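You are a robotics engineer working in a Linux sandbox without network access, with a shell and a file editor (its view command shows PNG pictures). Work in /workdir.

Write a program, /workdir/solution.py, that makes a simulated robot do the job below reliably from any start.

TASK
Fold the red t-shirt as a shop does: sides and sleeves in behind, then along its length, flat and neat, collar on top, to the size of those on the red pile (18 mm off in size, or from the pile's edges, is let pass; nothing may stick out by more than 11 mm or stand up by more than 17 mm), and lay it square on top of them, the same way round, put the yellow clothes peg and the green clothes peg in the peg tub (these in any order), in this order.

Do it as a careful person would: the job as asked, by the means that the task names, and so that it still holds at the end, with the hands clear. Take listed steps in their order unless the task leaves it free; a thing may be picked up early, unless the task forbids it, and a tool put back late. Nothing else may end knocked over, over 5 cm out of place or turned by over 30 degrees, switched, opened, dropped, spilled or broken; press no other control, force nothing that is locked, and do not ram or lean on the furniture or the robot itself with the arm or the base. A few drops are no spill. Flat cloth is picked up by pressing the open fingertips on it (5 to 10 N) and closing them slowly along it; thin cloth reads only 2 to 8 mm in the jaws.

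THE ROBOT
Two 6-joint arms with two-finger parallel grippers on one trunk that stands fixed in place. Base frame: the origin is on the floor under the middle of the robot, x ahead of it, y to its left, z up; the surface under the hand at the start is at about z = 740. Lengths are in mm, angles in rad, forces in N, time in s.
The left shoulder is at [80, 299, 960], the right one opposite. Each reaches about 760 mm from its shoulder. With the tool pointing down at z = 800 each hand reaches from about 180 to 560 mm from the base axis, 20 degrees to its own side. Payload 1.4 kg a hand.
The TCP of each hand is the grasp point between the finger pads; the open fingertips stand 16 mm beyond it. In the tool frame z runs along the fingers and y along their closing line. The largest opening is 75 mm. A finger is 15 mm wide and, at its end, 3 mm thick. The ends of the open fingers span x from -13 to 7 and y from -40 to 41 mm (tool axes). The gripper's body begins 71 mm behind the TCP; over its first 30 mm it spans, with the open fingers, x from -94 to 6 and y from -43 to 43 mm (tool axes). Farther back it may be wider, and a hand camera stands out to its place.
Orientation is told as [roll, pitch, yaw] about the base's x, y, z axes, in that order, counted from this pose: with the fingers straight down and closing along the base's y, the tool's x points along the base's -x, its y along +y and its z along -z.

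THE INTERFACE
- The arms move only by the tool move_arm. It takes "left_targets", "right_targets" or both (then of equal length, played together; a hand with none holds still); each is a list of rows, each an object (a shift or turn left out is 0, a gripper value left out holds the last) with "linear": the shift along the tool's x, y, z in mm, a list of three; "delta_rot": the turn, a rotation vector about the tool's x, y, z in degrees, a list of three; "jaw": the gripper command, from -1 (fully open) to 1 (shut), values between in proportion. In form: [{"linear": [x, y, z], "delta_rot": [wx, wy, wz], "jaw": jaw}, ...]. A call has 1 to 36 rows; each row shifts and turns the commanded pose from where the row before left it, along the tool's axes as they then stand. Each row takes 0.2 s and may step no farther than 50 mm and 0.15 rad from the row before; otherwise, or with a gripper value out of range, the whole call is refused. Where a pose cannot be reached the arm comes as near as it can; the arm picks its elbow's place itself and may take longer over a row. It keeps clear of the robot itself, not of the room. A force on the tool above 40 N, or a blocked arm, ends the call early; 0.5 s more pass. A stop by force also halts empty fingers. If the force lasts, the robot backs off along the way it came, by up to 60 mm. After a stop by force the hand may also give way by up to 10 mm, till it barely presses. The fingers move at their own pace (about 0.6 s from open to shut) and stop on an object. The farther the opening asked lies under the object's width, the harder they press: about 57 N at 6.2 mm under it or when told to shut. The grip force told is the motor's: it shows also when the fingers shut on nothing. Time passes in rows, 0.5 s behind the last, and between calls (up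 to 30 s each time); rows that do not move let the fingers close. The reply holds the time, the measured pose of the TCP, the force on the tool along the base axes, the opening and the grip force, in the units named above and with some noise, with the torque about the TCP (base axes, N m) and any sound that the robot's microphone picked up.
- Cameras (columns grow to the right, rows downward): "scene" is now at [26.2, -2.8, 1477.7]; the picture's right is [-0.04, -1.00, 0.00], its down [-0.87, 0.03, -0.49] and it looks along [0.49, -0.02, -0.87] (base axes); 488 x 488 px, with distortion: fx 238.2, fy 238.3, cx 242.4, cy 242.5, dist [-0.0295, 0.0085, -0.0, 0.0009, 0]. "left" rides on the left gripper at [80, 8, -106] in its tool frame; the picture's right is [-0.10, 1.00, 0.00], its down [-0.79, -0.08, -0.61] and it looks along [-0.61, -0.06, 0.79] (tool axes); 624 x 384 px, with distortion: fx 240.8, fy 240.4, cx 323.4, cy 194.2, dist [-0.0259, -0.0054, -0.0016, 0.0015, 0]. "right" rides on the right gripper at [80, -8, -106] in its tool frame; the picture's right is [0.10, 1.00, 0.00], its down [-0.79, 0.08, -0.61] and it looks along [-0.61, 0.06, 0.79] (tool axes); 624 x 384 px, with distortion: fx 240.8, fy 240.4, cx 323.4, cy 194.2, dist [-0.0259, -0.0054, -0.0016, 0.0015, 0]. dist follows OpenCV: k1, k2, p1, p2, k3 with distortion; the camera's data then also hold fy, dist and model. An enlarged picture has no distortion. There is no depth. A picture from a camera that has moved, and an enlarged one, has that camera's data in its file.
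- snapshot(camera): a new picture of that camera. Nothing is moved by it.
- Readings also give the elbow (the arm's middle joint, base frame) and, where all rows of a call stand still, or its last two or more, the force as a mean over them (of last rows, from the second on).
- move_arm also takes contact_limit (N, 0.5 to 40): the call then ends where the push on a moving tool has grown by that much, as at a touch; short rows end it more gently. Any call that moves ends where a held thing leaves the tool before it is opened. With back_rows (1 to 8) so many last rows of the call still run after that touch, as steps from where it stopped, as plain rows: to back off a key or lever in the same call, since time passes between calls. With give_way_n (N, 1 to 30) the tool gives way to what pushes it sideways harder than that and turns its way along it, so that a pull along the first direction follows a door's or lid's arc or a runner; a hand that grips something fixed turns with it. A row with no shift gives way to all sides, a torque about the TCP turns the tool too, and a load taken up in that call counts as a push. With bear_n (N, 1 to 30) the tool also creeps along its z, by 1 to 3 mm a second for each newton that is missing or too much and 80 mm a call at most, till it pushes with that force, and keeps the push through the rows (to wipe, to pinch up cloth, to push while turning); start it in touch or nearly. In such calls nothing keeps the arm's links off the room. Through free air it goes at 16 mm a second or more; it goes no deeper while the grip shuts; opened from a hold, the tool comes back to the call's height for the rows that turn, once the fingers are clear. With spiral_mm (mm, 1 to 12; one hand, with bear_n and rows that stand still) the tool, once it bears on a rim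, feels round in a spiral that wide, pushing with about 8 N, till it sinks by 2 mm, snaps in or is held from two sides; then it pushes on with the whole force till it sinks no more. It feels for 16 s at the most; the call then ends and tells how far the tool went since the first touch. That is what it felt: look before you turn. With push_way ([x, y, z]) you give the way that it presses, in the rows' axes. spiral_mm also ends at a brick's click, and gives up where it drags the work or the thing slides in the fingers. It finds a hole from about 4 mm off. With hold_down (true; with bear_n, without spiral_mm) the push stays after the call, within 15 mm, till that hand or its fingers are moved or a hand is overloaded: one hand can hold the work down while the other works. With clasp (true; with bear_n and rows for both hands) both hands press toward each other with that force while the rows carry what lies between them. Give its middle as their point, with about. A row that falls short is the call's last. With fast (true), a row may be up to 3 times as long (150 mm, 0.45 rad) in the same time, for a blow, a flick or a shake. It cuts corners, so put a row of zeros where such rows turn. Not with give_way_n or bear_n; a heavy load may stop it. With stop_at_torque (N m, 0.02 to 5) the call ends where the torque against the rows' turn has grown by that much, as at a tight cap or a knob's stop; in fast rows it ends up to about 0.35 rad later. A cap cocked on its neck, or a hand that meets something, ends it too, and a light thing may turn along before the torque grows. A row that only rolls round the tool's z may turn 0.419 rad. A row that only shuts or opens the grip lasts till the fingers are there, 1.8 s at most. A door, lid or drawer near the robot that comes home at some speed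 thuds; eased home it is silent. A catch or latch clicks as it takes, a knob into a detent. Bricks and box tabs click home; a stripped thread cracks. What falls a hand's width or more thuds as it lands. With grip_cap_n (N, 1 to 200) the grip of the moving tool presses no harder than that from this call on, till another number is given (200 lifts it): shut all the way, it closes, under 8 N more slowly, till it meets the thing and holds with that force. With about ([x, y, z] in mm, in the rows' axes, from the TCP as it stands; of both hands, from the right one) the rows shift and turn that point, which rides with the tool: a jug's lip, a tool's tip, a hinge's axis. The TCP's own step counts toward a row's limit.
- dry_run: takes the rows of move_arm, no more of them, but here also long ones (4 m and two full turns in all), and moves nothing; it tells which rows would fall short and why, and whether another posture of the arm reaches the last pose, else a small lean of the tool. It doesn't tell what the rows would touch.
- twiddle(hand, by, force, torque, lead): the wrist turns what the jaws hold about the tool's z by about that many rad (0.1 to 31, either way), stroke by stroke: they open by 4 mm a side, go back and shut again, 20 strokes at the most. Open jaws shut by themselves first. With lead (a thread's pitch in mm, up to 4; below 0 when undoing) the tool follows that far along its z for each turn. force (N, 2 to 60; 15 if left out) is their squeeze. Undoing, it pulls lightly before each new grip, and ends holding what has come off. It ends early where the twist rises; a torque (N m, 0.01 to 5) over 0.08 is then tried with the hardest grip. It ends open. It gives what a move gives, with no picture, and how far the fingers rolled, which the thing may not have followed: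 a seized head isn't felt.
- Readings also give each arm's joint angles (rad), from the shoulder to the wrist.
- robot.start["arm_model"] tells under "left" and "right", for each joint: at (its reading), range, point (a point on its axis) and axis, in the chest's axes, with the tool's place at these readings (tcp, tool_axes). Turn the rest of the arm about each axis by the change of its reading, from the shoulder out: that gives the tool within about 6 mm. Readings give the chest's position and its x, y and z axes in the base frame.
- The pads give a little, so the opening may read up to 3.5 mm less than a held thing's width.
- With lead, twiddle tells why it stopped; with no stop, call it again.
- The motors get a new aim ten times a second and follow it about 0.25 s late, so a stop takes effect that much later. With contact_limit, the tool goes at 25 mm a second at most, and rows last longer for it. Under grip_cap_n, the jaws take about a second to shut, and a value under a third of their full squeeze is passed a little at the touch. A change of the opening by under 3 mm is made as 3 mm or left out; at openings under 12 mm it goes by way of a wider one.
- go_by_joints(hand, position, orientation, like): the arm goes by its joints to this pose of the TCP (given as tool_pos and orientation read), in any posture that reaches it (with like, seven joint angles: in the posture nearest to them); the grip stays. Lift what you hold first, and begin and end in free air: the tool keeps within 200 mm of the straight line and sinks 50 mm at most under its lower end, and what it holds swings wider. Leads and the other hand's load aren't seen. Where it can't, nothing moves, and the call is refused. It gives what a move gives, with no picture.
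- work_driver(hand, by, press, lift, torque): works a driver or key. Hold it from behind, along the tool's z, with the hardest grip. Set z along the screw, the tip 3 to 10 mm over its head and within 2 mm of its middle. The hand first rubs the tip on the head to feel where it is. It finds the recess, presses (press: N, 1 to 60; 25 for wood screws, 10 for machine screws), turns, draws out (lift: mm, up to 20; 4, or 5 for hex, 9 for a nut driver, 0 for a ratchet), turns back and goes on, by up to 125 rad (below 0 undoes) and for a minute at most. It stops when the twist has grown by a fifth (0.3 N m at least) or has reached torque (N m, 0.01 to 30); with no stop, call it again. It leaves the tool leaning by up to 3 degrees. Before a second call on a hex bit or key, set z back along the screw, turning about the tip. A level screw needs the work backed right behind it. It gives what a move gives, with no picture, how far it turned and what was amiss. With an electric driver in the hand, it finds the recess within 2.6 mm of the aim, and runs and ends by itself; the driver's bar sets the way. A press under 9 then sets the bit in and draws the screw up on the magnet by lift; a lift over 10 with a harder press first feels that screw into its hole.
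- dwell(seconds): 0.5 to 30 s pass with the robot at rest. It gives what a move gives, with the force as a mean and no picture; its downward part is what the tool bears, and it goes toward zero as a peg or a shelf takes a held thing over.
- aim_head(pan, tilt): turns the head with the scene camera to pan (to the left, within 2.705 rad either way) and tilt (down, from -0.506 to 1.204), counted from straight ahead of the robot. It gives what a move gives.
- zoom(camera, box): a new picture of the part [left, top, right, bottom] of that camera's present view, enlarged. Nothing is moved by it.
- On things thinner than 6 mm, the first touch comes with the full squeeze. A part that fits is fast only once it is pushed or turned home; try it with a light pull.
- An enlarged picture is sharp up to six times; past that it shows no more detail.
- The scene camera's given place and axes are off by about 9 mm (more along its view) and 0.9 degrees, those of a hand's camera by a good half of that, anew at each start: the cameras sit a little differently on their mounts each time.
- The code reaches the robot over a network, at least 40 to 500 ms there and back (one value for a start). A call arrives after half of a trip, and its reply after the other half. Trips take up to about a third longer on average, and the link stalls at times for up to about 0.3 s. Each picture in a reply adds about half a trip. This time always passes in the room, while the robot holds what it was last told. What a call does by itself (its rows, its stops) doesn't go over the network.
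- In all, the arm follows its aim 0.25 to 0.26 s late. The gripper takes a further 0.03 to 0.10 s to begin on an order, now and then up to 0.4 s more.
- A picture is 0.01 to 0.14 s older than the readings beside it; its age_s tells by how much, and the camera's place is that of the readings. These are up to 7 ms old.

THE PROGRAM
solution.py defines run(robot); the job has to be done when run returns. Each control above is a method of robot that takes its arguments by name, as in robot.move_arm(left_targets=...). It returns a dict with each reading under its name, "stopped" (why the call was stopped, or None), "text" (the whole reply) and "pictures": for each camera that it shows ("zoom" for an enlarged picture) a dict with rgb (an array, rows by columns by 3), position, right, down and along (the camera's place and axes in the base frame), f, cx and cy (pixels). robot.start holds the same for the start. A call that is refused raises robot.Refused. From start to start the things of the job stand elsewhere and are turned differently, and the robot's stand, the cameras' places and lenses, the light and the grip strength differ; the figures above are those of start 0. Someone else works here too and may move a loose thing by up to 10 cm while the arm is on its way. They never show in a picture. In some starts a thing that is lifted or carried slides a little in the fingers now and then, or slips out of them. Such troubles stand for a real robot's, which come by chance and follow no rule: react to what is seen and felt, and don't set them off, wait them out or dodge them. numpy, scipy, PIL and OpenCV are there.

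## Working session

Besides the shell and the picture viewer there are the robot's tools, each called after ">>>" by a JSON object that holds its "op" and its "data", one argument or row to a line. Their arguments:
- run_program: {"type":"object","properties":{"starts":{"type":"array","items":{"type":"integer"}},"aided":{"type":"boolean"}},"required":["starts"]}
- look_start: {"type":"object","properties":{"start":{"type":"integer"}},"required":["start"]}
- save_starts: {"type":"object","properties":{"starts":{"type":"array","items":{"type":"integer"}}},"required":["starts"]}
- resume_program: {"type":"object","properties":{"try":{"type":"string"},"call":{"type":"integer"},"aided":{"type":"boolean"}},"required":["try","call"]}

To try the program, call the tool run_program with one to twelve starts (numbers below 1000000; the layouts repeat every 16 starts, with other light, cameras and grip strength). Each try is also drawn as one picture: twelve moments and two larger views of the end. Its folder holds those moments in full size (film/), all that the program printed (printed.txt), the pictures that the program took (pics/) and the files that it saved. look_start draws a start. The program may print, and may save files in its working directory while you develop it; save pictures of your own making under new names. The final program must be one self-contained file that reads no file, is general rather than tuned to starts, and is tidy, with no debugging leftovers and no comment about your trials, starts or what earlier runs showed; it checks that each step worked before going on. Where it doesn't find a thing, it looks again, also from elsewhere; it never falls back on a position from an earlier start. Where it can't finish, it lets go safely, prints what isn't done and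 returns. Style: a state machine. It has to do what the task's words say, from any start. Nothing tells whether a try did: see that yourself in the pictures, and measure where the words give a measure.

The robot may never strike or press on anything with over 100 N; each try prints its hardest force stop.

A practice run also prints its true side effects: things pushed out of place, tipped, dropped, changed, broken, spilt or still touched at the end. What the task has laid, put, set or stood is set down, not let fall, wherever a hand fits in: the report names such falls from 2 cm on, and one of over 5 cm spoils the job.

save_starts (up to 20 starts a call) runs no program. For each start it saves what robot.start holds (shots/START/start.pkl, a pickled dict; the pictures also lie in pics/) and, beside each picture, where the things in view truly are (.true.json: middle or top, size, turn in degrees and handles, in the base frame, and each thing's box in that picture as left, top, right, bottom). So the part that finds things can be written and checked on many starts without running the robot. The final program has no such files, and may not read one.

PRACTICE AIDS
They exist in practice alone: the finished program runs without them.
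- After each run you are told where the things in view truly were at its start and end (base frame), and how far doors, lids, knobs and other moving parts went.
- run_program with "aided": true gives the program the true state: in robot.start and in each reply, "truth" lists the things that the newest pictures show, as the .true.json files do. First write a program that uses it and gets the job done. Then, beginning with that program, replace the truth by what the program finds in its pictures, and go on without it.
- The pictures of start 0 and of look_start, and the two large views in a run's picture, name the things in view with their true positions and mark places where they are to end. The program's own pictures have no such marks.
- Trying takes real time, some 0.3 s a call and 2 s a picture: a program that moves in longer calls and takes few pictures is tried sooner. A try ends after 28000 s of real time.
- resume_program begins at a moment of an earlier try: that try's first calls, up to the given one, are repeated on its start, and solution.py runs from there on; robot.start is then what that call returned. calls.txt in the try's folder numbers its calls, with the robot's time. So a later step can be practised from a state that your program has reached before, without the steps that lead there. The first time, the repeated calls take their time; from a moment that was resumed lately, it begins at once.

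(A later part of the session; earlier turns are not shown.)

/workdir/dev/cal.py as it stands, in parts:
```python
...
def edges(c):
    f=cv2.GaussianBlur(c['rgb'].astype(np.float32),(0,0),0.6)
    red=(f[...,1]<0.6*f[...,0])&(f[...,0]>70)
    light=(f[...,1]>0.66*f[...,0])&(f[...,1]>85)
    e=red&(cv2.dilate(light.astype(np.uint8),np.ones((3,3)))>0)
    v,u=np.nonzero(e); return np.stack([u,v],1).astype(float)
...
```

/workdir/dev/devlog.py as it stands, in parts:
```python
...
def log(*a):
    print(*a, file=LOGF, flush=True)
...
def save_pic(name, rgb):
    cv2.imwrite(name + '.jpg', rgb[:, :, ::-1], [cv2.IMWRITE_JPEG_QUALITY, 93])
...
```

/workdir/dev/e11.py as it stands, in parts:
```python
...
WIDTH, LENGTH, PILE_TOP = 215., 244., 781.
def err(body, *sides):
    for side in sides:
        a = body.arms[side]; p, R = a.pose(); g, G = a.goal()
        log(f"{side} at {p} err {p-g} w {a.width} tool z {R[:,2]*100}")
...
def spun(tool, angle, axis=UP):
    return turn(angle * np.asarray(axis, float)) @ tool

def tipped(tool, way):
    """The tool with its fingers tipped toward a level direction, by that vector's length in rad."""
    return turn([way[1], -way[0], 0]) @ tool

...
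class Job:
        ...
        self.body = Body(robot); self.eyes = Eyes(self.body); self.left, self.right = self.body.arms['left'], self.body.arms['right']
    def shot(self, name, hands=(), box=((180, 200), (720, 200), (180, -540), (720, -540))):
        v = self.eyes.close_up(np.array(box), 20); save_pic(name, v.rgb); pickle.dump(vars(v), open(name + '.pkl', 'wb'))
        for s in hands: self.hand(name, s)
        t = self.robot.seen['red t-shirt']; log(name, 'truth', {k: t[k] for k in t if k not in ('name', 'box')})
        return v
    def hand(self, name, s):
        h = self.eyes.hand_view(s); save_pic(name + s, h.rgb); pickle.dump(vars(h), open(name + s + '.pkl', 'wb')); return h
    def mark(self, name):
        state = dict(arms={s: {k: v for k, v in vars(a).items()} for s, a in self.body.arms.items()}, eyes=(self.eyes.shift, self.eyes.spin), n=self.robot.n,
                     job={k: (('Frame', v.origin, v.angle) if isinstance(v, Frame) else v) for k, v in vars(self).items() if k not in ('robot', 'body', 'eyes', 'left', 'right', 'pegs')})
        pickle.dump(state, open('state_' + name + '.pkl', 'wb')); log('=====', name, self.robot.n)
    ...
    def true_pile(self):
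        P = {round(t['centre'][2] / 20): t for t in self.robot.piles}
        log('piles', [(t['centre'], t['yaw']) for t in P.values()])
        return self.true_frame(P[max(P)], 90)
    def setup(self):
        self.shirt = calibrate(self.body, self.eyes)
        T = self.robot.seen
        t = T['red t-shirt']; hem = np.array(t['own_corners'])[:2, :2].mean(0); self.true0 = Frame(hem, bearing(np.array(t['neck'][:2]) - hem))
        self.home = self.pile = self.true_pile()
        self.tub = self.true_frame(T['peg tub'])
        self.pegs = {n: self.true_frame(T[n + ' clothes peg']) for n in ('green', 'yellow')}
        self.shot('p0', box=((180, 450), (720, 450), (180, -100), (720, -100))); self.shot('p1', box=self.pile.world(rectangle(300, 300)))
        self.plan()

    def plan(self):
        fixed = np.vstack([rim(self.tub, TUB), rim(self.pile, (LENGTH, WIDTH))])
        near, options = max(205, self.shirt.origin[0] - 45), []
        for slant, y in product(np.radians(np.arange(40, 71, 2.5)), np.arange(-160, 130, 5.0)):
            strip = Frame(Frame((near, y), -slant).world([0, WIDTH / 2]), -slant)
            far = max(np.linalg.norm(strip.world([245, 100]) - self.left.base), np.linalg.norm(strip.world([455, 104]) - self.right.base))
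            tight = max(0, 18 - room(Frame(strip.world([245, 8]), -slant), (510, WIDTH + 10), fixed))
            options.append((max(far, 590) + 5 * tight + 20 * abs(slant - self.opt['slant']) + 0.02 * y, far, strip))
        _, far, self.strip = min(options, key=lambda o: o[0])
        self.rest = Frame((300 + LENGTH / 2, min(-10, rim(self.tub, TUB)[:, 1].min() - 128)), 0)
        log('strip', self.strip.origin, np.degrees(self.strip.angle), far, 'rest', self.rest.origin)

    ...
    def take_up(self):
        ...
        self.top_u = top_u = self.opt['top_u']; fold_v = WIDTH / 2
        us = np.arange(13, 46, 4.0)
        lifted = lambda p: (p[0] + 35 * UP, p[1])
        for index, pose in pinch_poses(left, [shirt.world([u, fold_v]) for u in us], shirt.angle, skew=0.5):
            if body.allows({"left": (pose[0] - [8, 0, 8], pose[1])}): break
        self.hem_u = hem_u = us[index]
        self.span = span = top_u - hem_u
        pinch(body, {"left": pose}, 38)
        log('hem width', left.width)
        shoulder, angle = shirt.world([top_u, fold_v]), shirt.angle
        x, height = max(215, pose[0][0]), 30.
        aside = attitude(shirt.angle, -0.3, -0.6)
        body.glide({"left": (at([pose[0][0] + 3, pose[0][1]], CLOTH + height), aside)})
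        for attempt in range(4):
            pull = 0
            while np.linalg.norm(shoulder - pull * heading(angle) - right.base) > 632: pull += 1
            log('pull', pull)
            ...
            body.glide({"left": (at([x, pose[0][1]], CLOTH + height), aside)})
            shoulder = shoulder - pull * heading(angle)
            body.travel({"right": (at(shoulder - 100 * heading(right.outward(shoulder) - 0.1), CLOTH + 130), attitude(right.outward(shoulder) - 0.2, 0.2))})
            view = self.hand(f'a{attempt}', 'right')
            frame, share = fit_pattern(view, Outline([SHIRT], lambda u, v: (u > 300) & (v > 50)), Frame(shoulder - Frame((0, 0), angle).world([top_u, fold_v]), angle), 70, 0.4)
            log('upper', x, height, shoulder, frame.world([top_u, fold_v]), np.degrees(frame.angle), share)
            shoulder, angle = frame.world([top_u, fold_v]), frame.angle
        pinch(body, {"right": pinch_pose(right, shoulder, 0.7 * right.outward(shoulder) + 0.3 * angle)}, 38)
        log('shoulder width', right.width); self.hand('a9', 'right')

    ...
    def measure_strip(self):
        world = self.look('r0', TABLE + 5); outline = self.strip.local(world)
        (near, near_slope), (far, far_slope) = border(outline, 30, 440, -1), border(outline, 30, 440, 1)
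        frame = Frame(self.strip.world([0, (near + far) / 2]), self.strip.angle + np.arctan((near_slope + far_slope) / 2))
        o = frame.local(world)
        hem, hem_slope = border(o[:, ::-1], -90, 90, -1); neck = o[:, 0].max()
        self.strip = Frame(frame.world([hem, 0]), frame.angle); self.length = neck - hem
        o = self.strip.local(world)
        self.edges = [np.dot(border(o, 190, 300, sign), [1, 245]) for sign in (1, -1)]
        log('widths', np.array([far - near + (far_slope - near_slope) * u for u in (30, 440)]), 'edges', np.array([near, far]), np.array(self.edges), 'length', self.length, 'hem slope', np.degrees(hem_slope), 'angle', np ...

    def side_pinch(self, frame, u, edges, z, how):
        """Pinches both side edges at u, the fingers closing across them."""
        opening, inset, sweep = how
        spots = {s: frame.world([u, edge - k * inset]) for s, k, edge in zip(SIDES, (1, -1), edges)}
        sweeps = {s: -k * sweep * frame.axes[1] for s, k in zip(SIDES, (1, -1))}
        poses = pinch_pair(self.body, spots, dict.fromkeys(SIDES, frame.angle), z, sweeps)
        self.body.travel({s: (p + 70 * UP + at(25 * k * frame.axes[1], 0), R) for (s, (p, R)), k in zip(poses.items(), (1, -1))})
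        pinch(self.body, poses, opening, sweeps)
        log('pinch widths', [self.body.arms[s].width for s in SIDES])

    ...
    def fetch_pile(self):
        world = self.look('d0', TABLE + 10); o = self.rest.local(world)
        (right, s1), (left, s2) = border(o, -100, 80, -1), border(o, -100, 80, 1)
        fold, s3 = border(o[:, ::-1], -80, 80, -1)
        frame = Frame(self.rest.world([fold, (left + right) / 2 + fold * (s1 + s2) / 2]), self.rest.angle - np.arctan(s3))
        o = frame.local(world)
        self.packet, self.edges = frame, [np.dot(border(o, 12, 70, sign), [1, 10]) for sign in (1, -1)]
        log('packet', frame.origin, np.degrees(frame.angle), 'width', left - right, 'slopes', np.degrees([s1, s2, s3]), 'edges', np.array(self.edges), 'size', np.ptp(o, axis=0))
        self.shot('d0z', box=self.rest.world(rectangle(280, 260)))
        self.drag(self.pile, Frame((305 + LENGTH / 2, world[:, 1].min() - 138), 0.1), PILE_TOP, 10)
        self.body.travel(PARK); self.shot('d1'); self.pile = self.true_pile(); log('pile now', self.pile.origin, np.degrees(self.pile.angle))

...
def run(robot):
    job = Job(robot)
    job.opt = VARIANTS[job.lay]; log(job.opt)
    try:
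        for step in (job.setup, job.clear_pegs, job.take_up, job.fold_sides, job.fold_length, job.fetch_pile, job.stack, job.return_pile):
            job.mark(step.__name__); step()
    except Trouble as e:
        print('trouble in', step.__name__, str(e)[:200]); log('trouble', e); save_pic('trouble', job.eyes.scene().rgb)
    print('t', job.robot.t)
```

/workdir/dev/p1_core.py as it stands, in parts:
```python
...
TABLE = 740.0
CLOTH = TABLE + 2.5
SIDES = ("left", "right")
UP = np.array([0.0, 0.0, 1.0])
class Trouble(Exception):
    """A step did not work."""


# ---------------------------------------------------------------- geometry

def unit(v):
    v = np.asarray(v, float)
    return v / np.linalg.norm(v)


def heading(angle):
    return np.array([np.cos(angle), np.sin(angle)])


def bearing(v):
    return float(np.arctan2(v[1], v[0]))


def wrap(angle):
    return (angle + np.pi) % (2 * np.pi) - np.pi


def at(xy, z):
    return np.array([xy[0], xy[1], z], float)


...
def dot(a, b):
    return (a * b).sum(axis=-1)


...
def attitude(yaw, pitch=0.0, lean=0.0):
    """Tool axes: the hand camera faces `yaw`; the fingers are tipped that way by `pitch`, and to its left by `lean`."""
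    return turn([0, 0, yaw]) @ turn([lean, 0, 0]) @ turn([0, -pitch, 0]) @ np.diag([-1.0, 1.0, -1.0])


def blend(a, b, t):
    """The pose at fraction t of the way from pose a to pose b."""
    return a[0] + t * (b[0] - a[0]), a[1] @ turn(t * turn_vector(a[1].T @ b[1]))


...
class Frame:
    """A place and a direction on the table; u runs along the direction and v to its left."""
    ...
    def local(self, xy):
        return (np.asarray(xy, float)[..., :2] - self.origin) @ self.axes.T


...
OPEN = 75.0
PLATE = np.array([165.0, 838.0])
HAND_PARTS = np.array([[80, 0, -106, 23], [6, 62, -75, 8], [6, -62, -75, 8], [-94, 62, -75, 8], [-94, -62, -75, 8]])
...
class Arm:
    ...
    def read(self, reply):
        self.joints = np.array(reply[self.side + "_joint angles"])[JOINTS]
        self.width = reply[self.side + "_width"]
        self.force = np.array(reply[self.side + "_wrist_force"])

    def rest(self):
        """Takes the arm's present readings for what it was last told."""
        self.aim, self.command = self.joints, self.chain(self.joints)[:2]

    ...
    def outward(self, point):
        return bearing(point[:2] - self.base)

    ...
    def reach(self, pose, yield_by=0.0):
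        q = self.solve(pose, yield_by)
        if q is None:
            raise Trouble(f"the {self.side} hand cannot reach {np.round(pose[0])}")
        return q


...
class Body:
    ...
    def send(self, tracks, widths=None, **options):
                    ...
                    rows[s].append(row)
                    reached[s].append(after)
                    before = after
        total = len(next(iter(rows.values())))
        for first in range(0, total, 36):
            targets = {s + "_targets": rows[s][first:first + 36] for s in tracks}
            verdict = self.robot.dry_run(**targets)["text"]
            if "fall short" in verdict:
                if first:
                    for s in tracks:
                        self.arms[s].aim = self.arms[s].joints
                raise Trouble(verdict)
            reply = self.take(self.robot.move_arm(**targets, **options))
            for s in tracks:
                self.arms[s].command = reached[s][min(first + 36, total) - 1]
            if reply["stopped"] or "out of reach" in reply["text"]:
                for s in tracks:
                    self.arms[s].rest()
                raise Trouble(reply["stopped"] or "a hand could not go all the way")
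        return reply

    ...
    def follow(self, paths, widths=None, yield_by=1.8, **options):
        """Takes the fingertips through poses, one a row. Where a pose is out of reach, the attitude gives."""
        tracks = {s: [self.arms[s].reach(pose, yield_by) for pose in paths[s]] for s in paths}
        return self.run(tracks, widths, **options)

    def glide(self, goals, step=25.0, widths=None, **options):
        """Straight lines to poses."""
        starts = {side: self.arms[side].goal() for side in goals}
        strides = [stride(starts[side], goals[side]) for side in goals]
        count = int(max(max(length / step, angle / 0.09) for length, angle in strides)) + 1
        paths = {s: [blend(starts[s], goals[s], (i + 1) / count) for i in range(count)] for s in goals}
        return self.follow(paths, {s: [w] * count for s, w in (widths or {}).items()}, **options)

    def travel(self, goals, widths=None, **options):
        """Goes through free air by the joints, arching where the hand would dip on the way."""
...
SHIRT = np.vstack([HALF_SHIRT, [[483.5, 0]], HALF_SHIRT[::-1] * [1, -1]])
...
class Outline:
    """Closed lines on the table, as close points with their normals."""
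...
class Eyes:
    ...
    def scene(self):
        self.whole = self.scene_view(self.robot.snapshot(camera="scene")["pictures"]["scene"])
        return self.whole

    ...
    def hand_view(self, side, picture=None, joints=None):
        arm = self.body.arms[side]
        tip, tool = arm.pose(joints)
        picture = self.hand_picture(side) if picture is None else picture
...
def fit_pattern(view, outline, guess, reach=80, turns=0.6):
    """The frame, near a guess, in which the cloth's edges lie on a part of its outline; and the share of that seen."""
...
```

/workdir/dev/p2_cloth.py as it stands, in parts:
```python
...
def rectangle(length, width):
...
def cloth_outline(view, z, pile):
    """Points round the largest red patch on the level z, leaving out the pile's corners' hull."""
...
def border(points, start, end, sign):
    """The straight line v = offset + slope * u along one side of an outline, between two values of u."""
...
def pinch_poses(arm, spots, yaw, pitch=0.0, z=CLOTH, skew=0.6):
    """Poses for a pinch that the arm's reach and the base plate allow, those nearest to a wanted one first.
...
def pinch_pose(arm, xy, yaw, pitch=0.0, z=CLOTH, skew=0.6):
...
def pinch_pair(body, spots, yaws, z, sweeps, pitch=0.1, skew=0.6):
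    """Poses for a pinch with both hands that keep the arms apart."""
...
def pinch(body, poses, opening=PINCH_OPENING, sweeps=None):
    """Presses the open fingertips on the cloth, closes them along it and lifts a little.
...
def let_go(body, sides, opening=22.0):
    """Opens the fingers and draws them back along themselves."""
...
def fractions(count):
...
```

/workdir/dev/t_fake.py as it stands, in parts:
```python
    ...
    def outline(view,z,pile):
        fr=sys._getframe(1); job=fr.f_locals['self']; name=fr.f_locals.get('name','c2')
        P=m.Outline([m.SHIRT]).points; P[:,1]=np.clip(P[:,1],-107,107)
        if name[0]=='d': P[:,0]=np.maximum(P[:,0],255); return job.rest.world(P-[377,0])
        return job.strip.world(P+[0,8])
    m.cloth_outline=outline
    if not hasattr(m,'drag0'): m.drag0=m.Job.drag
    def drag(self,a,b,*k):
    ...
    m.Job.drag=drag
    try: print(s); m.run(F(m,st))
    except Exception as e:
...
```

View /tmp/a.png

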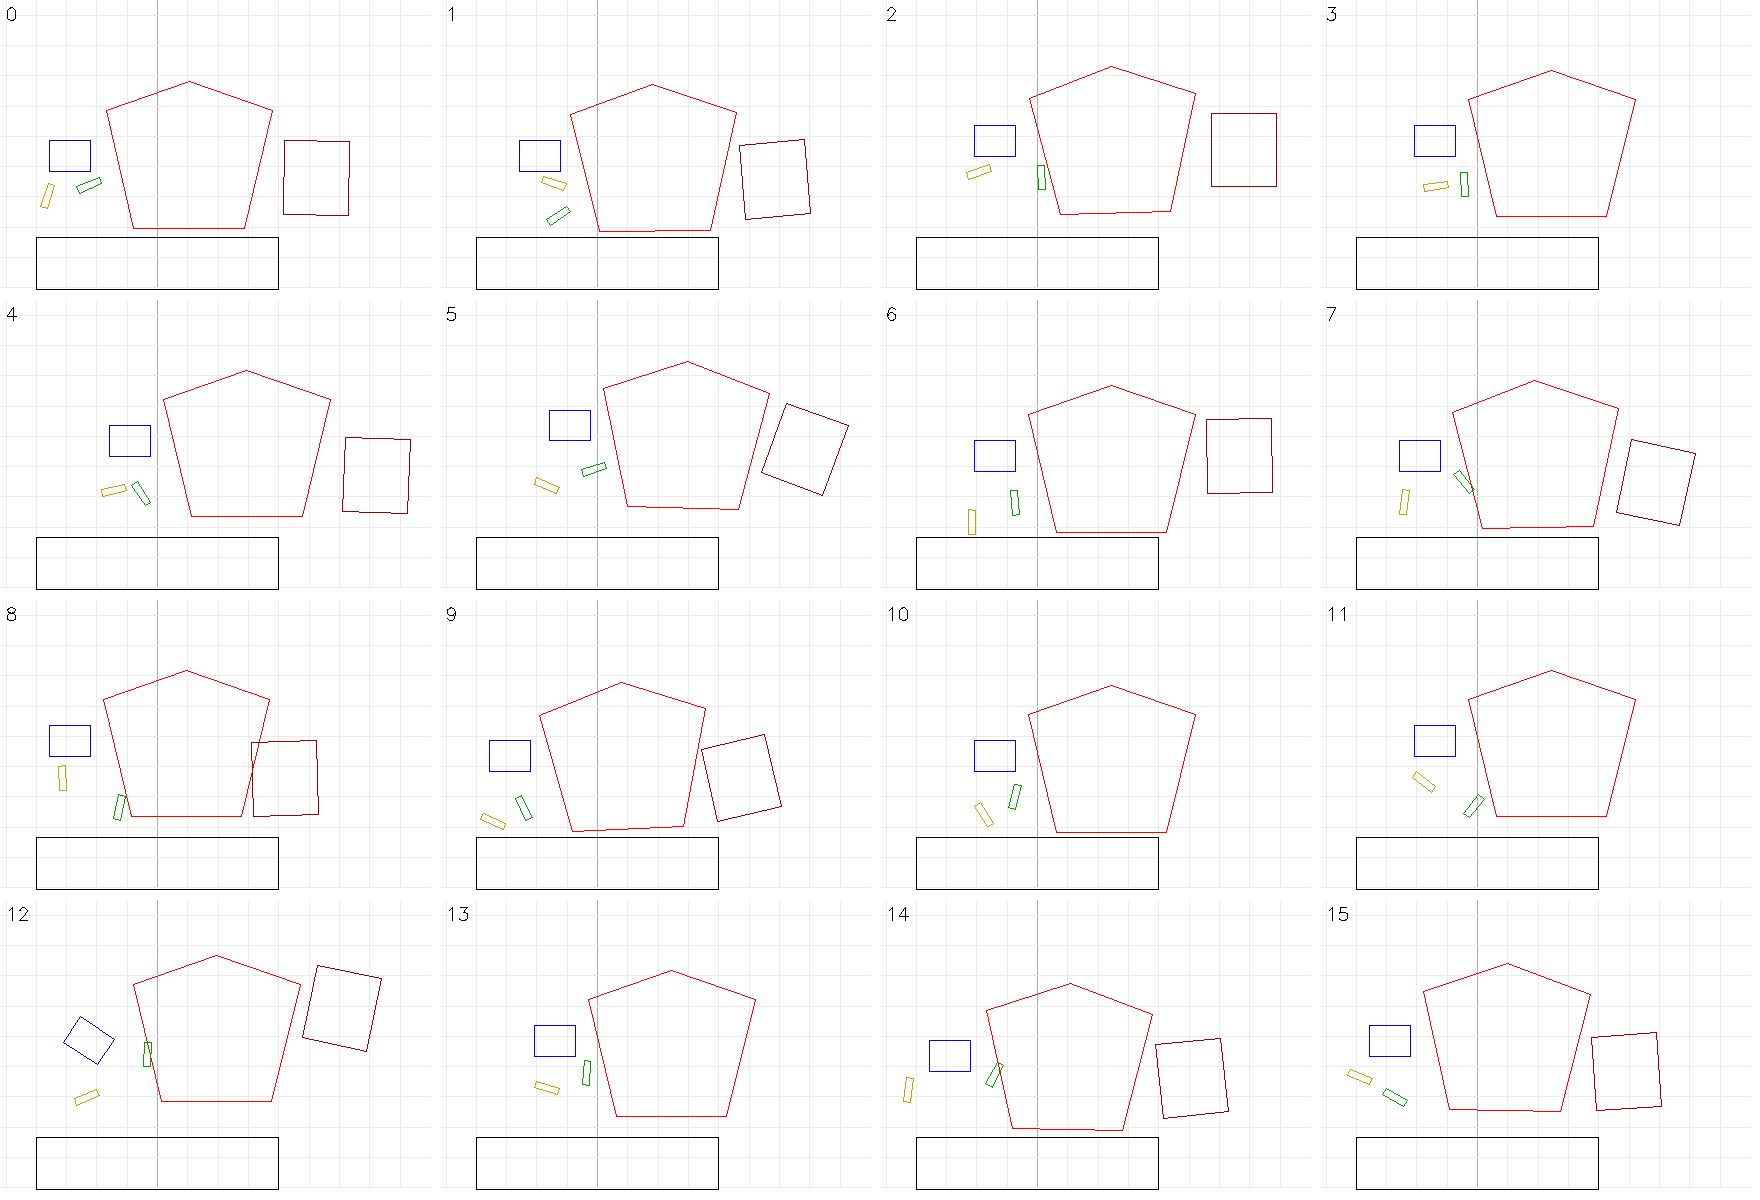

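```bash
cd /workdir
python3 - <<'EOF'
import re
p='/workdir/dev/p1_core.py'; s=open(p).read()
s=s.replace('''    """A step did not work."""

''','''    """A step did not work."""


class Barred(Trouble):
    """A move was not begun, since an arm could not have made it."""

''',1)
s=s.replace('''                if first:
                    for s in tracks:
                        self.arms[s].aim = self.arms[s].joints
                raise Trouble(verdict)
''','''                if not first:
                    raise Barred(verdict)
                for s in tracks:
                    self.arms[s].aim = self.arms[s].joints
                raise Trouble(verdict)
''')
s=s.replace('''raise Trouble(f"the {self.side} hand cannot reach {np.round(pose[0])}")''','''raise Barred(f"the {self.side} hand cannot reach {np.round(pose[0])}")''')
s=s.replace("PLATE = np.array([165.0, 838.0])","PLATE = np.array([169.0, 841.0])")
open(p,'w').write(s)
EOF
cat > dev/e12.py <<'EOF'
PARK = {"left": (np.array([290., 230, 930]), attitude(-0.2)), "right": (np.array([230., -540, 930]), attitude(-0.9))}
WIDTH, LENGTH, PILE_TOP = 215., 244., 781.
EOF
python3 - <<'EOF'
s=open('/workdir/dev/e11.py').read()
a=s.index('def err('); b=s.index('    def plan(self):')
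open('/workdir/dev/e12.py','a').write(s[a:b].replace("        self.shot('p0', box=((180, 450), (720, 450), (180, -100), (720, -100))); self.shot('p1', box=self.pile.world(rectangle(300, 300)))\n","").replace("box=((180, 200), (720, 200), (180, -540), (720, -540))","box=((190, 90), (700, 90), (190, -400), (700, -400))"))
EOF
cat >> dev/e12.py <<'EOF'
    def plan(self):
        slant = self.opt['slant']
        self.strip = Frame((max(205, self.shirt.origin[0] - 60) + 107 * np.sin(slant), self.opt['y0'] + 300 * np.sin(slant)), -slant)
        log('strip', self.strip.origin, np.degrees(self.strip.angle))

    def take_up(self):
        body, shirt, left, right = self.body, self.shirt, self.left, self.right
        self.top_u = top_u = self.opt['top_u']; fold_v = WIDTH / 2
        us = np.arange(13, 46, 4.0)
        for index, pose in islice(pinch_poses(left, [shirt.world([u, fold_v]) for u in us], shirt.angle, skew=0.5), 12):
            try: pinch(body, {"left": pose}, 38); break
            except Barred as e: log('barred', e)
        self.hem_u = hem_u = us[index]
        self.span = span = top_u - hem_u
        log('hem width', left.width)
        shoulder, angle = shirt.world([top_u, fold_v]), shirt.angle
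        x, height = max(215, pose[0][0]), 30.
        aside = attitude(shirt.angle, -0.3, -0.7)
        body.glide({"left": (at([pose[0][0] + 3, pose[0][1]], CLOTH + height), aside)})
        for attempt in range(4):
            pull = 0
            while np.linalg.norm(shoulder - pull * heading(angle) - right.base) > 632: pull += 1
            log('pull', pull)
            if pull == 0: break
            pull += 12
            back = min(pull, x - 215); x -= back
            gain = lambda h: np.sqrt(h * h + 340 * h) - 170 * np.arcsinh(np.sqrt(h * h + 340 * h) / 170)
            hs = np.arange(0, 330.); height = float(np.interp(gain(height) + pull - back, gain(hs), hs))
            body.glide({"left": (at([x, pose[0][1]], CLOTH + height), aside)})
            shoulder = shoulder - pull * heading(angle)
            body.travel({"right": (at(shoulder - 100 * heading(right.outward(shoulder) - 0.1), CLOTH + 130), attitude(right.outward(shoulder) - 0.2, 0.2))})
            view = self.eyes.hand_view('right')
            frame, share = fit_pattern(view, Outline([SHIRT], lambda u, v: (u > 300) & (v > 50)), Frame(shoulder - Frame((0, 0), angle).world([top_u, fold_v]), angle), 70, 0.4)
            log('upper', x, height, shoulder, frame.world([top_u, fold_v]), np.degrees(frame.angle), share)
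            shoulder, angle = frame.world([top_u, fold_v]), frame.angle
        for attempt in range(3):
            try: pinch(body, {"right": pinch_pose(right, shoulder, 0.7 * right.outward(shoulder) + 0.3 * angle)}, 38); break
            except Barred as e:
                log('barred', e)
                body.glide({"left": (left.goal()[0] + [0, 12, 0], attitude(shirt.angle, -0.3, -0.9 - 0.15 * attempt))})
        log('shoulder width', right.width)

    def fold_sides(self):
        body, span, opt, strip = self.body, self.span, self.opt, self.strip
        starts = {s: body.arms[s].goal() for s in SIDES}
        line = starts["right"][0] - starts["left"][0]
        middle = starts["left"][0] + line / 2
        taut, mid_u = span + 12, self.hem_u + span / 2
        def apart(centre, direction, length):
            return {s: centre + k * length / 2 * unit(direction) for s, k in (("left", -1), ("right", 1))}
        turn_v, height, run = -WIDTH / 2 - 8, 215., 230.
        top, along = at(strip.world([mid_u, turn_v + run]), 1135), at(heading(strip.angle), 0)
        high = {"left": attitude(strip.angle, 0, -0.7), "right": attitude(strip.angle + 0.3, 0.5)}
        low = {"left": attitude(strip.angle, -0.1, -0.8), "right": attitude(strip.angle + 0.15, 0.5)}
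        end = {"left": attitude(strip.angle, -0.3, -0.3), "right": attitude(strip.angle + 0.3, 0.55, -0.2)}
        paths = {s: [] for s in SIDES}
        for t in fractions(15):
            early = min(1, 2 * t)
            direction = at(heading(bearing(line) + t * wrap(strip.angle - bearing(line))), (1 - early) * line[2] / span + early * 0.1)
            points = apart(middle + (top - middle) * [t, t, min(1, 1.3 * t)], direction, np.linalg.norm(line) + t * (taut - np.linalg.norm(line)))
            for s in SIDES:
                paths[s].append((points[s], blend(starts[s], (top, high[s]), t)[1]))
        body.follow(paths)
        err(body, *SIDES); self.shot('s0')
        paths = {s: [] for s in SIDES}
        for t in fractions(13):
            out = run * (1 - t)
            z = np.interp(out, [0, 115, 195, run], [height, 335, 382, 395])
            points = apart(at(strip.world([mid_u, turn_v + out]), TABLE + z), along + 0.1 * np.clip((z - 290) / 105, 0, 1) * UP, taut)
            for s in SIDES:
                paths[s].append((points[s], blend((top, high[s]), (top, low[s]), t)[1]))
        body.follow(paths)
        err(body, *SIDES)
        paths = {s: [] for s in SIDES}
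        for t in fractions(13):
            centre = at(strip.world([mid_u, turn_v + t * (WIDTH - 3)]), TABLE + 13 + (1 - t) * (height - 13) + 10 * np.sin(np.pi * t))
            points = apart(centre, along, np.interp(t, [0.8, 1], [taut, span + 5]))
            for s in SIDES:
                paths[s].append((points[s], blend((top, low[s]), (top, end[s]), t)[1]))
        body.follow(paths)
        err(body, *SIDES)
        let_go(body, SIDES)

    def look(self, name, z, **k):
        self.body.travel(PARK)
        box = np.array([at(p, h) for p in self.pile.world(rectangle(LENGTH + 24, WIDTH + 24)) for h in (740, 781)])
        return cloth_outline(self.shot(name, **k), z, box)

    def measure_strip(self):
        world = self.look('r0', TABLE + 5); outline = self.strip.local(world)
        (near, near_slope), (far, far_slope) = border(outline, 30, 440, -1), border(outline, 30, 440, 1)
        frame = Frame(self.strip.world([0, (near + far) / 2]), self.strip.angle + np.arctan((near_slope + far_slope) / 2))
        o = frame.local(world)
        hem, hem_slope = border(o[:, ::-1], -90, 90, -1); neck = o[:, 0].max()
        self.strip = Frame(frame.world([hem, 0]), frame.angle); self.length = neck - hem
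        o = self.strip.local(world)
        self.edges = [np.dot(border(o, 190, 300, sign), [1, 245]) for sign in (1, -1)]
        log('widths', np.array([far - near + (far_slope - near_slope) * u for u in (30, 440)]), 'edges', np.array([near, far]), np.array(self.edges), 'length', self.length, 'hem', self.strip.origin, 'hem slope', np.degrees(hem_slope), 'angle', np.degrees(frame.angle))

    def fold_length(self):
        self.measure_strip()
        body, strip = self.body, self.strip
        (opening, inset), (top_length, h, last) = self.opt['mid'], self.opt['roll']
        u = self.length - top_length
        spots = {s: strip.world([u, edge - k * inset]) for s, k, edge in zip(SIDES, (1, -1), self.edges)}
        poses = pinch_pair(body, spots, {"left": strip.angle - 1.57, "right": strip.angle + 1.57}, CLOTH + 2, dict.fromkeys(SIDES, (0, 0)), 0.3, 0.3)
        body.travel({s: (p + [0, 25 * k, 70], R) for (s, (p, R)), k in zip(poses.items(), (1, -1))})
        pinch(body, poses, opening)
        log('pinch widths', [body.arms[s].width for s in SIDES])
        def step(du, z, tip, wide):
            return {s: (at(p[:2] + strip.world([du, k * wide]) - strip.origin, TABLE + z), tipped(R, tip * strip.axes[0])) for (s, (p, R)), k in zip(poses.items(), (1, -1))}
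        def go(steps): body.follow({s: [st[s] for st in steps] for s in SIDES})
        ahead, wide = min(0.7 * h, 165), 4
        go([step(ahead * t, 20 + (h - 20) * t, 0.4 * t, wide * min(1, 3 * t)) for t in fractions(10)])
        err(body, *SIDES); self.shot('c2', SIDES)
        end = last - u
        knots = np.array([[ahead, h], [end + 115, h], [end + 50, 0.6 * h], [end + 12, 0.25 * h], [end, 14]]) if h < u else np.array([[ahead, h], [ahead - 40, h - 25], [end + 12, 40], [end, 14]])
        path = resample(knots, 22)
        split = len(path) // 2
        go([step(du, z, 0.5, wide) for du, z in path[:split]]); self.shot('c3')
        go([step(du, z, 0.6, wide) for du, z in path[split:]])
        err(body, *SIDES)
        let_go(body, SIDES, 30)
        self.packet = Frame(strip.world([last, 0]), strip.angle)

    def measure_packet(self):
        world = self.look('d0', TABLE + 10, box=self.packet.world(rectangle(290, 270) + [122, 0])); o = self.packet.local(world)
        (right, s1), (left, s2) = border(o, 25, 205, -1), border(o, 25, 205, 1)
        fold, s3 = border(o[:, ::-1], -80, 80, -1)
        self.packet = frame = Frame(self.packet.world([fold, (left + right) / 2]), self.packet.angle + np.arctan((s1 + s2) / 2))
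        o = frame.local(world)
        self.edges = [np.dot(border(o, 70, 180, sign), [1, 122]) for sign in (1, -1)]
        log('packet', frame.origin, np.degrees(frame.angle), 'width', left - right, 'slopes', np.degrees([s1, s2, s3]), 'edges', np.array(self.edges), 'size', np.ptp(o, axis=0))

    def stack(self):
        self.measure_packet()
        body, right, packet, pile = self.body, self.right, self.packet, self.pile
        (kind, opening, inset), lift = self.opt['grip'], self.opt['lift']
        grip_u = 124
        spot = packet.world([grip_u, self.edges[1] + inset])
        if kind == 'ridge':
            pose = pinch_pose(right, spot, packet.angle - 1.5, 0, CLOTH + 5, 0.3); pinch(body, {"right": pose}, opening); depth = inset
            final = lambda a: attitude(a - 1.5, 0.45)
        else:
            pose = (at(spot, CLOTH + 4), attitude(packet.angle, 0, kind)); sweep = opening / 4
            pinch(body, {"right": pose}, opening, {"right": sweep * packet.axes[1]}); depth = 0.6 * (inset + opening / 2)
            final = lambda a: attitude(a, 0, -0.2)
        log('grip width', right.width); self.shot('e1', ['right'], box=packet.world(rectangle(290, 270) + [122, 0]))
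        start = right.goal()
        goal = pile.world([grip_u - LENGTH / 2, -np.subtract(*self.edges) / 2 + depth])
        points, angles = tow_path(start[0][:2], packet.angle, goal, pile.angle, 18)
        vs = pile.local(points)[:, 1] - WIDTH / 2
        zs = np.interp(-vs, [-160, -50, 50, 130, 200], [35, lift, lift, 72, 58])
        zs = np.minimum(zs, 22 + 28 * np.arange(1, len(zs) + 1))
        path = [(at(p, TABLE + z), blend((start[0], spun(start[1], a - packet.angle)), (start[0], final(a)), t)[1]) for p, a, z, t in zip(points, angles, zs, fractions(len(zs)))]
        cuts = [0, int(np.argmax(vs < -5)) + 1, int(np.argmax(vs < -110)) + 1, len(path)]
        box = pile.world(rectangle(300, 500) + [0, 120])
        for k in range(3):
            body.follow({"right": path[cuts[k]:cuts[k + 1]]}); err(body, 'right'); self.shot(f'e{k + 2}', ['right'] * (k == 2), box=box)
        let_go(body, ["right"], 40)
        body.travel({"right": (at(pile.world([-60, 40]), 980), attitude(pile.angle - 0.3, -0.1))}); self.hand('f0', 'right')
        body.travel({"right": (np.array([330., -60, 930]), attitude(0.8))})
        self.shot('f1', box=pile.world(rectangle(300, 300)))
        now = self.true_pile(); log('pile now', self.home.local(now.origin), np.degrees(now.angle - self.home.angle))

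def resample(knots, step):
    lengths = np.r_[0, np.cumsum(np.linalg.norm(np.diff(knots, axis=0), axis=1))]
    marks = lengths[-1] * fractions(int(lengths[-1] / step) + 1)
    return np.stack([np.interp(marks, lengths, column) for column in knots.T], axis=1)

def tow_path(start, angle, goal, goal_angle, step, trail=200.):
    """Points and angles of a thing towed by its right edge so that it arrives at a place and an angle."""
    count = int(np.linalg.norm(goal - start) / step) + 2
    t = np.linspace(0, 1, count + 1)
    def path(x):
        early = np.minimum(t / 0.9, 1)
        angles = angle + wrap(goal_angle - angle) * early + x[1] * np.sin(np.pi * early)
        between = (angles[1:] + angles[:-1]) / 2
        moves = x[0] / count * heading(between - np.pi / 2) + trail * np.diff(angles) * heading(between)
        return start + np.cumsum(moves.T, axis=0), angles[1:]
    return path(least_squares(lambda x: path(x)[0][-1] - goal, [np.linalg.norm(goal - start), 0.]).x)

R1, R2, R3, R4 = (255, 205, 55), (248, 180, 45), (248, 262, 140), (255, 228, 90)
M1, M2, M3 = (38, 18), (44, 30), (54, 22)
G1, G2, G3, G4 = ('ridge', 50, 22), ('ridge', 68, 26), (0.25, 56, 16), (0.3, 72, 22)
def V(mid, roll, grip, lift, top_u=450, y0=-140, slant=0.0): return dict(locals())
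VARIANTS = {0: V(M1, R1, G1, 100), 1: V(M2, R1, G3, 100), 2: V(M3, R2, G2, 75, y0=-160), 3: V(M1, R3, G4, 100), 4: V(M2, R4, G1, 140), 5: V(M3, R1, G4, 75, y0=-160),
            6: V(M2, R3, G2, 100), 7: V(M1, R2, G3, 75), 8: V(M1, R1, G2, 100, y0=-120), 9: V(M3, R4, G3, 140, slant=0.15), 10: V(M1, R1, G1, 100), 11: V(M1, R1, G1, 100), 12: V(M2, R2, G4, 140), 13: V(M1, R1, G1, 100), 14: V(M1, R1, G1, 100), 15: V(M3, R3, G1, 75, y0=-120)}

def run(robot):
    job = Job(robot)
    job.opt = VARIANTS[job.lay]; log(job.opt)
    try:
        for step in (job.setup, job.take_up, job.fold_sides, job.fold_length, job.stack):
            job.mark(step.__name__); step()
    except Trouble as e:
        print('trouble in', step.__name__, str(e)[:200]); log('trouble', e); save_pic('trouble', job.eyes.scene().rgb)
    print('t', job.robot.t)
EOF
python3 - <<'EOF'
p='/workdir/dev/t_fake.py'; s=open(p).read()
s=s.replace("return job.rest.world(P-[377,0])","return job.packet.world(P-[255,0])")
a=s.index("    if not hasattr(m,'drag0')"); b=s.index("    try: print(s)")
s=s[:a]+s[b:]
open(p,'w').write(s)
EOF
cat dev/p1_core.py dev/p2_cloth.py dev/devlog.py dev/e12.py > solution.py && LIM=12 python3 dev/t_fake.py 0 1 2 3 4 5 6 7 8 9 12 15 2>&1 | cut -c1-200
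```

```text
0
   gap 11 rail upper 12 15 fold_sides:993
   gap 11 left cam plate 12 15 fold_sides:1001
   gap -20 left rail plate 10 13 go:1033 fold_length:1042
   gap -17 left rail plate 0 1 grip:354 let_go:795 fold_length:1044
   gap -23 left rail plate 0 7 let_go:801 fold_length:1044
t 104.20000000000078
1
   gap 12 rail upper 12 15 fold_sides:993
   gap 12 left cam plate 12 15 fold_sides:1001
   gap -20 left rail plate 10 13 go:1033 fold_length:1042
   gap -17 left rail plate 0 1 grip:354 let_go:795 fold_length:1044
   gap -22 left rail plate 0 7 let_go:801 fold_length:1044
t 100.00000000000072
2
   gap -1 rail upper 12 15 fold_sides:993
   gap 11 left cam plate 12 15 fold_sides:1001
   gap -30 left rail plate 9 12 go:1033 fold_length:1042
   gap -27 left rail plate 0 1 grip:354 let_go:795 fold_length:1044
   gap -30 left rail plate 0 7 let_go:801 fold_length:1044
t 105.4000000000008
3
   gap 11 rail upper 12 15 fold_sides:993
   gap 11 left cam plate 12 15 fold_sides:1001
t 102.60000000000076
4
   gap 12 rail upper 12 15 fold_sides:993
   gap 11 left cam plate 12 15 fold_sides:1001
   gap 1 right wrist col 10 13 go:1033 fold_length:1042
   gap 5 right wrist col 0 1 grip:354 let_go:795 fold_length:1044
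   gap -1 right wrist col 2 7 let_go:801 fold_length:1044
t 106.40000000000082
5
   gap 0 rail upper 12 15 fold_sides:993
   gap 11 left cam plate 12 15 fold_sides:1001
   gap -20 left rail plate 10 13 go:1033 fold_length:1042
   gap -17 left rail plate 0 1 grip:354 let_go:795 fold_length:1044
   gap -22 left rail plate 0 7 let_go:801 fold_length:1044
t 103.80000000000078
6
   gap 11 rail upper 12 15 fold_sides:993
   gap 11 left cam plate 12 15 fold_sides:1001
t 102.00000000000075
7
   gap 11 rail upper 12 15 fold_sides:993
   gap 11 left cam plate 12 15 fold_sides:1001
   gap -30 left rail plate 9 12 go:1033 fold_length:1042
   gap -27 left rail plate 0 1 grip:354 let_go:795 fold_length:1044
   gap -30 left rail plate 0 7 let_go:801 fold_length:1044
t 98.80000000000071
8
   gap 12 left cam plate 12 15 fold_sides:1001
   gap -20 left rail plate 10 13 go:1033 fold_length:1042
   gap -17 left rail plate 0 1 grip:354 let_go:795 fold_length:1044
   gap -24 left rail plate 0 7 let_go:801 fold_length:1044
t 103.40000000000077
9
   gap 9 left cam plate 10 11 glide:331 take_up:940
   gap 11 right wrist col 10 13 go:1033 fold_length:1042
   gap 3 right wrist col 1 7 let_go:801 fold_length:1044
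t 101.20000000000074
12
   gap 10 rail upper 13 16 fold_sides:993
   gap -12 left rail plate 9 12 go:1033 fold_length:1042
   gap -9 left rail plate 0 1 grip:354 let_go:795 fold_length:1044
   gap -18 left rail plate 1 7 let_go:801 fold_length:1044
t 105.0000000000008
15
   gap 11 left cam plate 12 15 fold_sides:1001
t 104.40000000000079
```

```bash
cd /workdir && python3 - <<'EOF'
p='/workdir/dev/e12.py'; s=open(p).read()
s=s.replace('''        def step(du, z, tip, wide):
''','''        def step(du, z, tip, wide):
            tip = min(tip, (strip.world([u + du, 0])[0] - 245 + 0.3 * z) / 170)
''')
s=s.replace("attitude(strip.angle, -0.1, -0.8)","attitude(strip.angle, -0.1, -0.95)").replace('"left": attitude(strip.angle, -0.3, -0.3)','"left": attitude(strip.angle, -0.4, -0.3)')
open(p,'w').write(s)
EOF
cat dev/p1_core.py dev/p2_cloth.py dev/devlog.py dev/e12.py > solution.py && LIM=11 python3 dev/t_fake.py 0 1 2 3 4 5 6 7 8 9 12 15 2>&1 | cut -c1-200 | grep -v "^t "; grep -v "^  #" /tmp/f/log.txt | grep -v truth | sed -n 1,45p | cut -c1-160
```

```text
0
1
2
   gap 5 finger upper 10 15 fold_sides:993
3
4
5
   gap 6 finger upper 10 15 fold_sides:993
6
7
8
9
   gap 9 left cam plate 10 11 glide:331 take_up:940
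12
15
{'mid': (38, 18), 'roll': (255, 205, 55), 'grip': ('ridge', 50, 22), 'lift': 100, 'top_u': 450, 'y0': -140, 'slant': 0.0}
===== setup 0
misfit 0
shirt [ 197. -104.] 0.0
piles [([363, -525, 771], -91)]
strip [ 205. -140.] -0.0
===== take_up 10
pinch left [210.    3.5 745.5] [ -0.  -25.8]
closed left [ 11.6   3.8 -23.2] 3
hem width 3
pull 33
upper 215 134.41135311524275 [602.    3.5] [602.    3.5] 0.0 1
pull 0
pinch right [602.    3.5 746.5] [20.5 34.4]
closed right [-42.7 -23.5 -54.6] 3
shoulder width 3
===== fold_sides 29
left at [ 212.9  -25.4 1112.7] err [-0.1  0.1  0. ] w 3 tool z [ -0.  -64.4 -76.5]
right at [ 659.8  -25.6 1157.2] err [-0.1 -0.  -0.1] w 3 tool z [ 90.2  34.5 -26.1]
left at [ 211.9 -255.3  955.1] err [-0.1  0.1  0. ] w 3 tool z [-10.  -80.9 -57.9]
right at [ 660.9 -255.5  955. ] err [-0.1 -0.  -0. ] w 3 tool z [ 62.3   8.2 -77.8]
left at [215.4 -43.4 753.2] err [-0.1  0.   0.1] w 3 tool z [-38.9 -27.2 -88. ]
right at [657.4 -43.6 753. ] err [-0.1 -0.   0. ] w 3 tool z [ 64.8   3.5 -76. ]
===== fold_length 39
widths [214. 214.] edges [-99. 115.] [ 107. -107.] length 498.67647058823536 hem [ 205. -132.] hem slope 2.5577981983442155e-15 angle 2.5297947484175777e-15
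pair 71.38355794926306 [array([ 0. , 17.2]), array([ 0. , 17.2])]
pinch left [448.7 -43.  746.6] [-90.   17.2]
pinch right [ 448.7 -221.   746.6] [90.  17.2]
closed left [-19.9  18.5 -31.4] 3
closed right [-19.5  -5.1 -18.1] 3
pinch widths [3, 3]
left at [591.9 -39.  945. ] err [-0.1  0.  -0. ] w 3 tool z [ 49.9 -37.6 -78.1]
right at [ 591.9 -225.   945. ] err [-0.1  0.  -0. ] w 3 tool z [ 37.2  29.5 -88. ]
left at [259.8 -38.9 754.1] err [-0.1  0.   0.1] w 3 tool z [ 10.8 -29.6 -94.9]
right at [ 259.6 -225.   754.1] err [-0.2 -0.   0. ] w 3 tool z [ 10.8  29.5 -94.9]
===== stack 63
packet [ 260. -132.] 1.7271596836623355e-14 width 213.99999999999997 slopes [0. 0. 0.] edges [ 107. -107.] size [243.7 214. ]
pinch right [ 384.  -217.   747.5] [-85.9  -0. ]
closed right [-15.8  -8.5 -13.9] 3
grip width 3
right at [ 360.4 -438.7  840. ] err [-0.1  0.   0. ] w 3 tool z [  0.1 -25.2 -96.8]
right at [ 362.  -541.4  814.1] err [-0.1  0.1  0. ] w 3 tool z [  1.4 -36.3 -93.2]
right at [ 363.3 -609.9  799.6] err [-0.1  0.1  0. ] w 3 tool z [  2.3 -43.4 -90. ]
piles [([363, -525, 771], -91)]
pile now [0. 0.] 0.0
```

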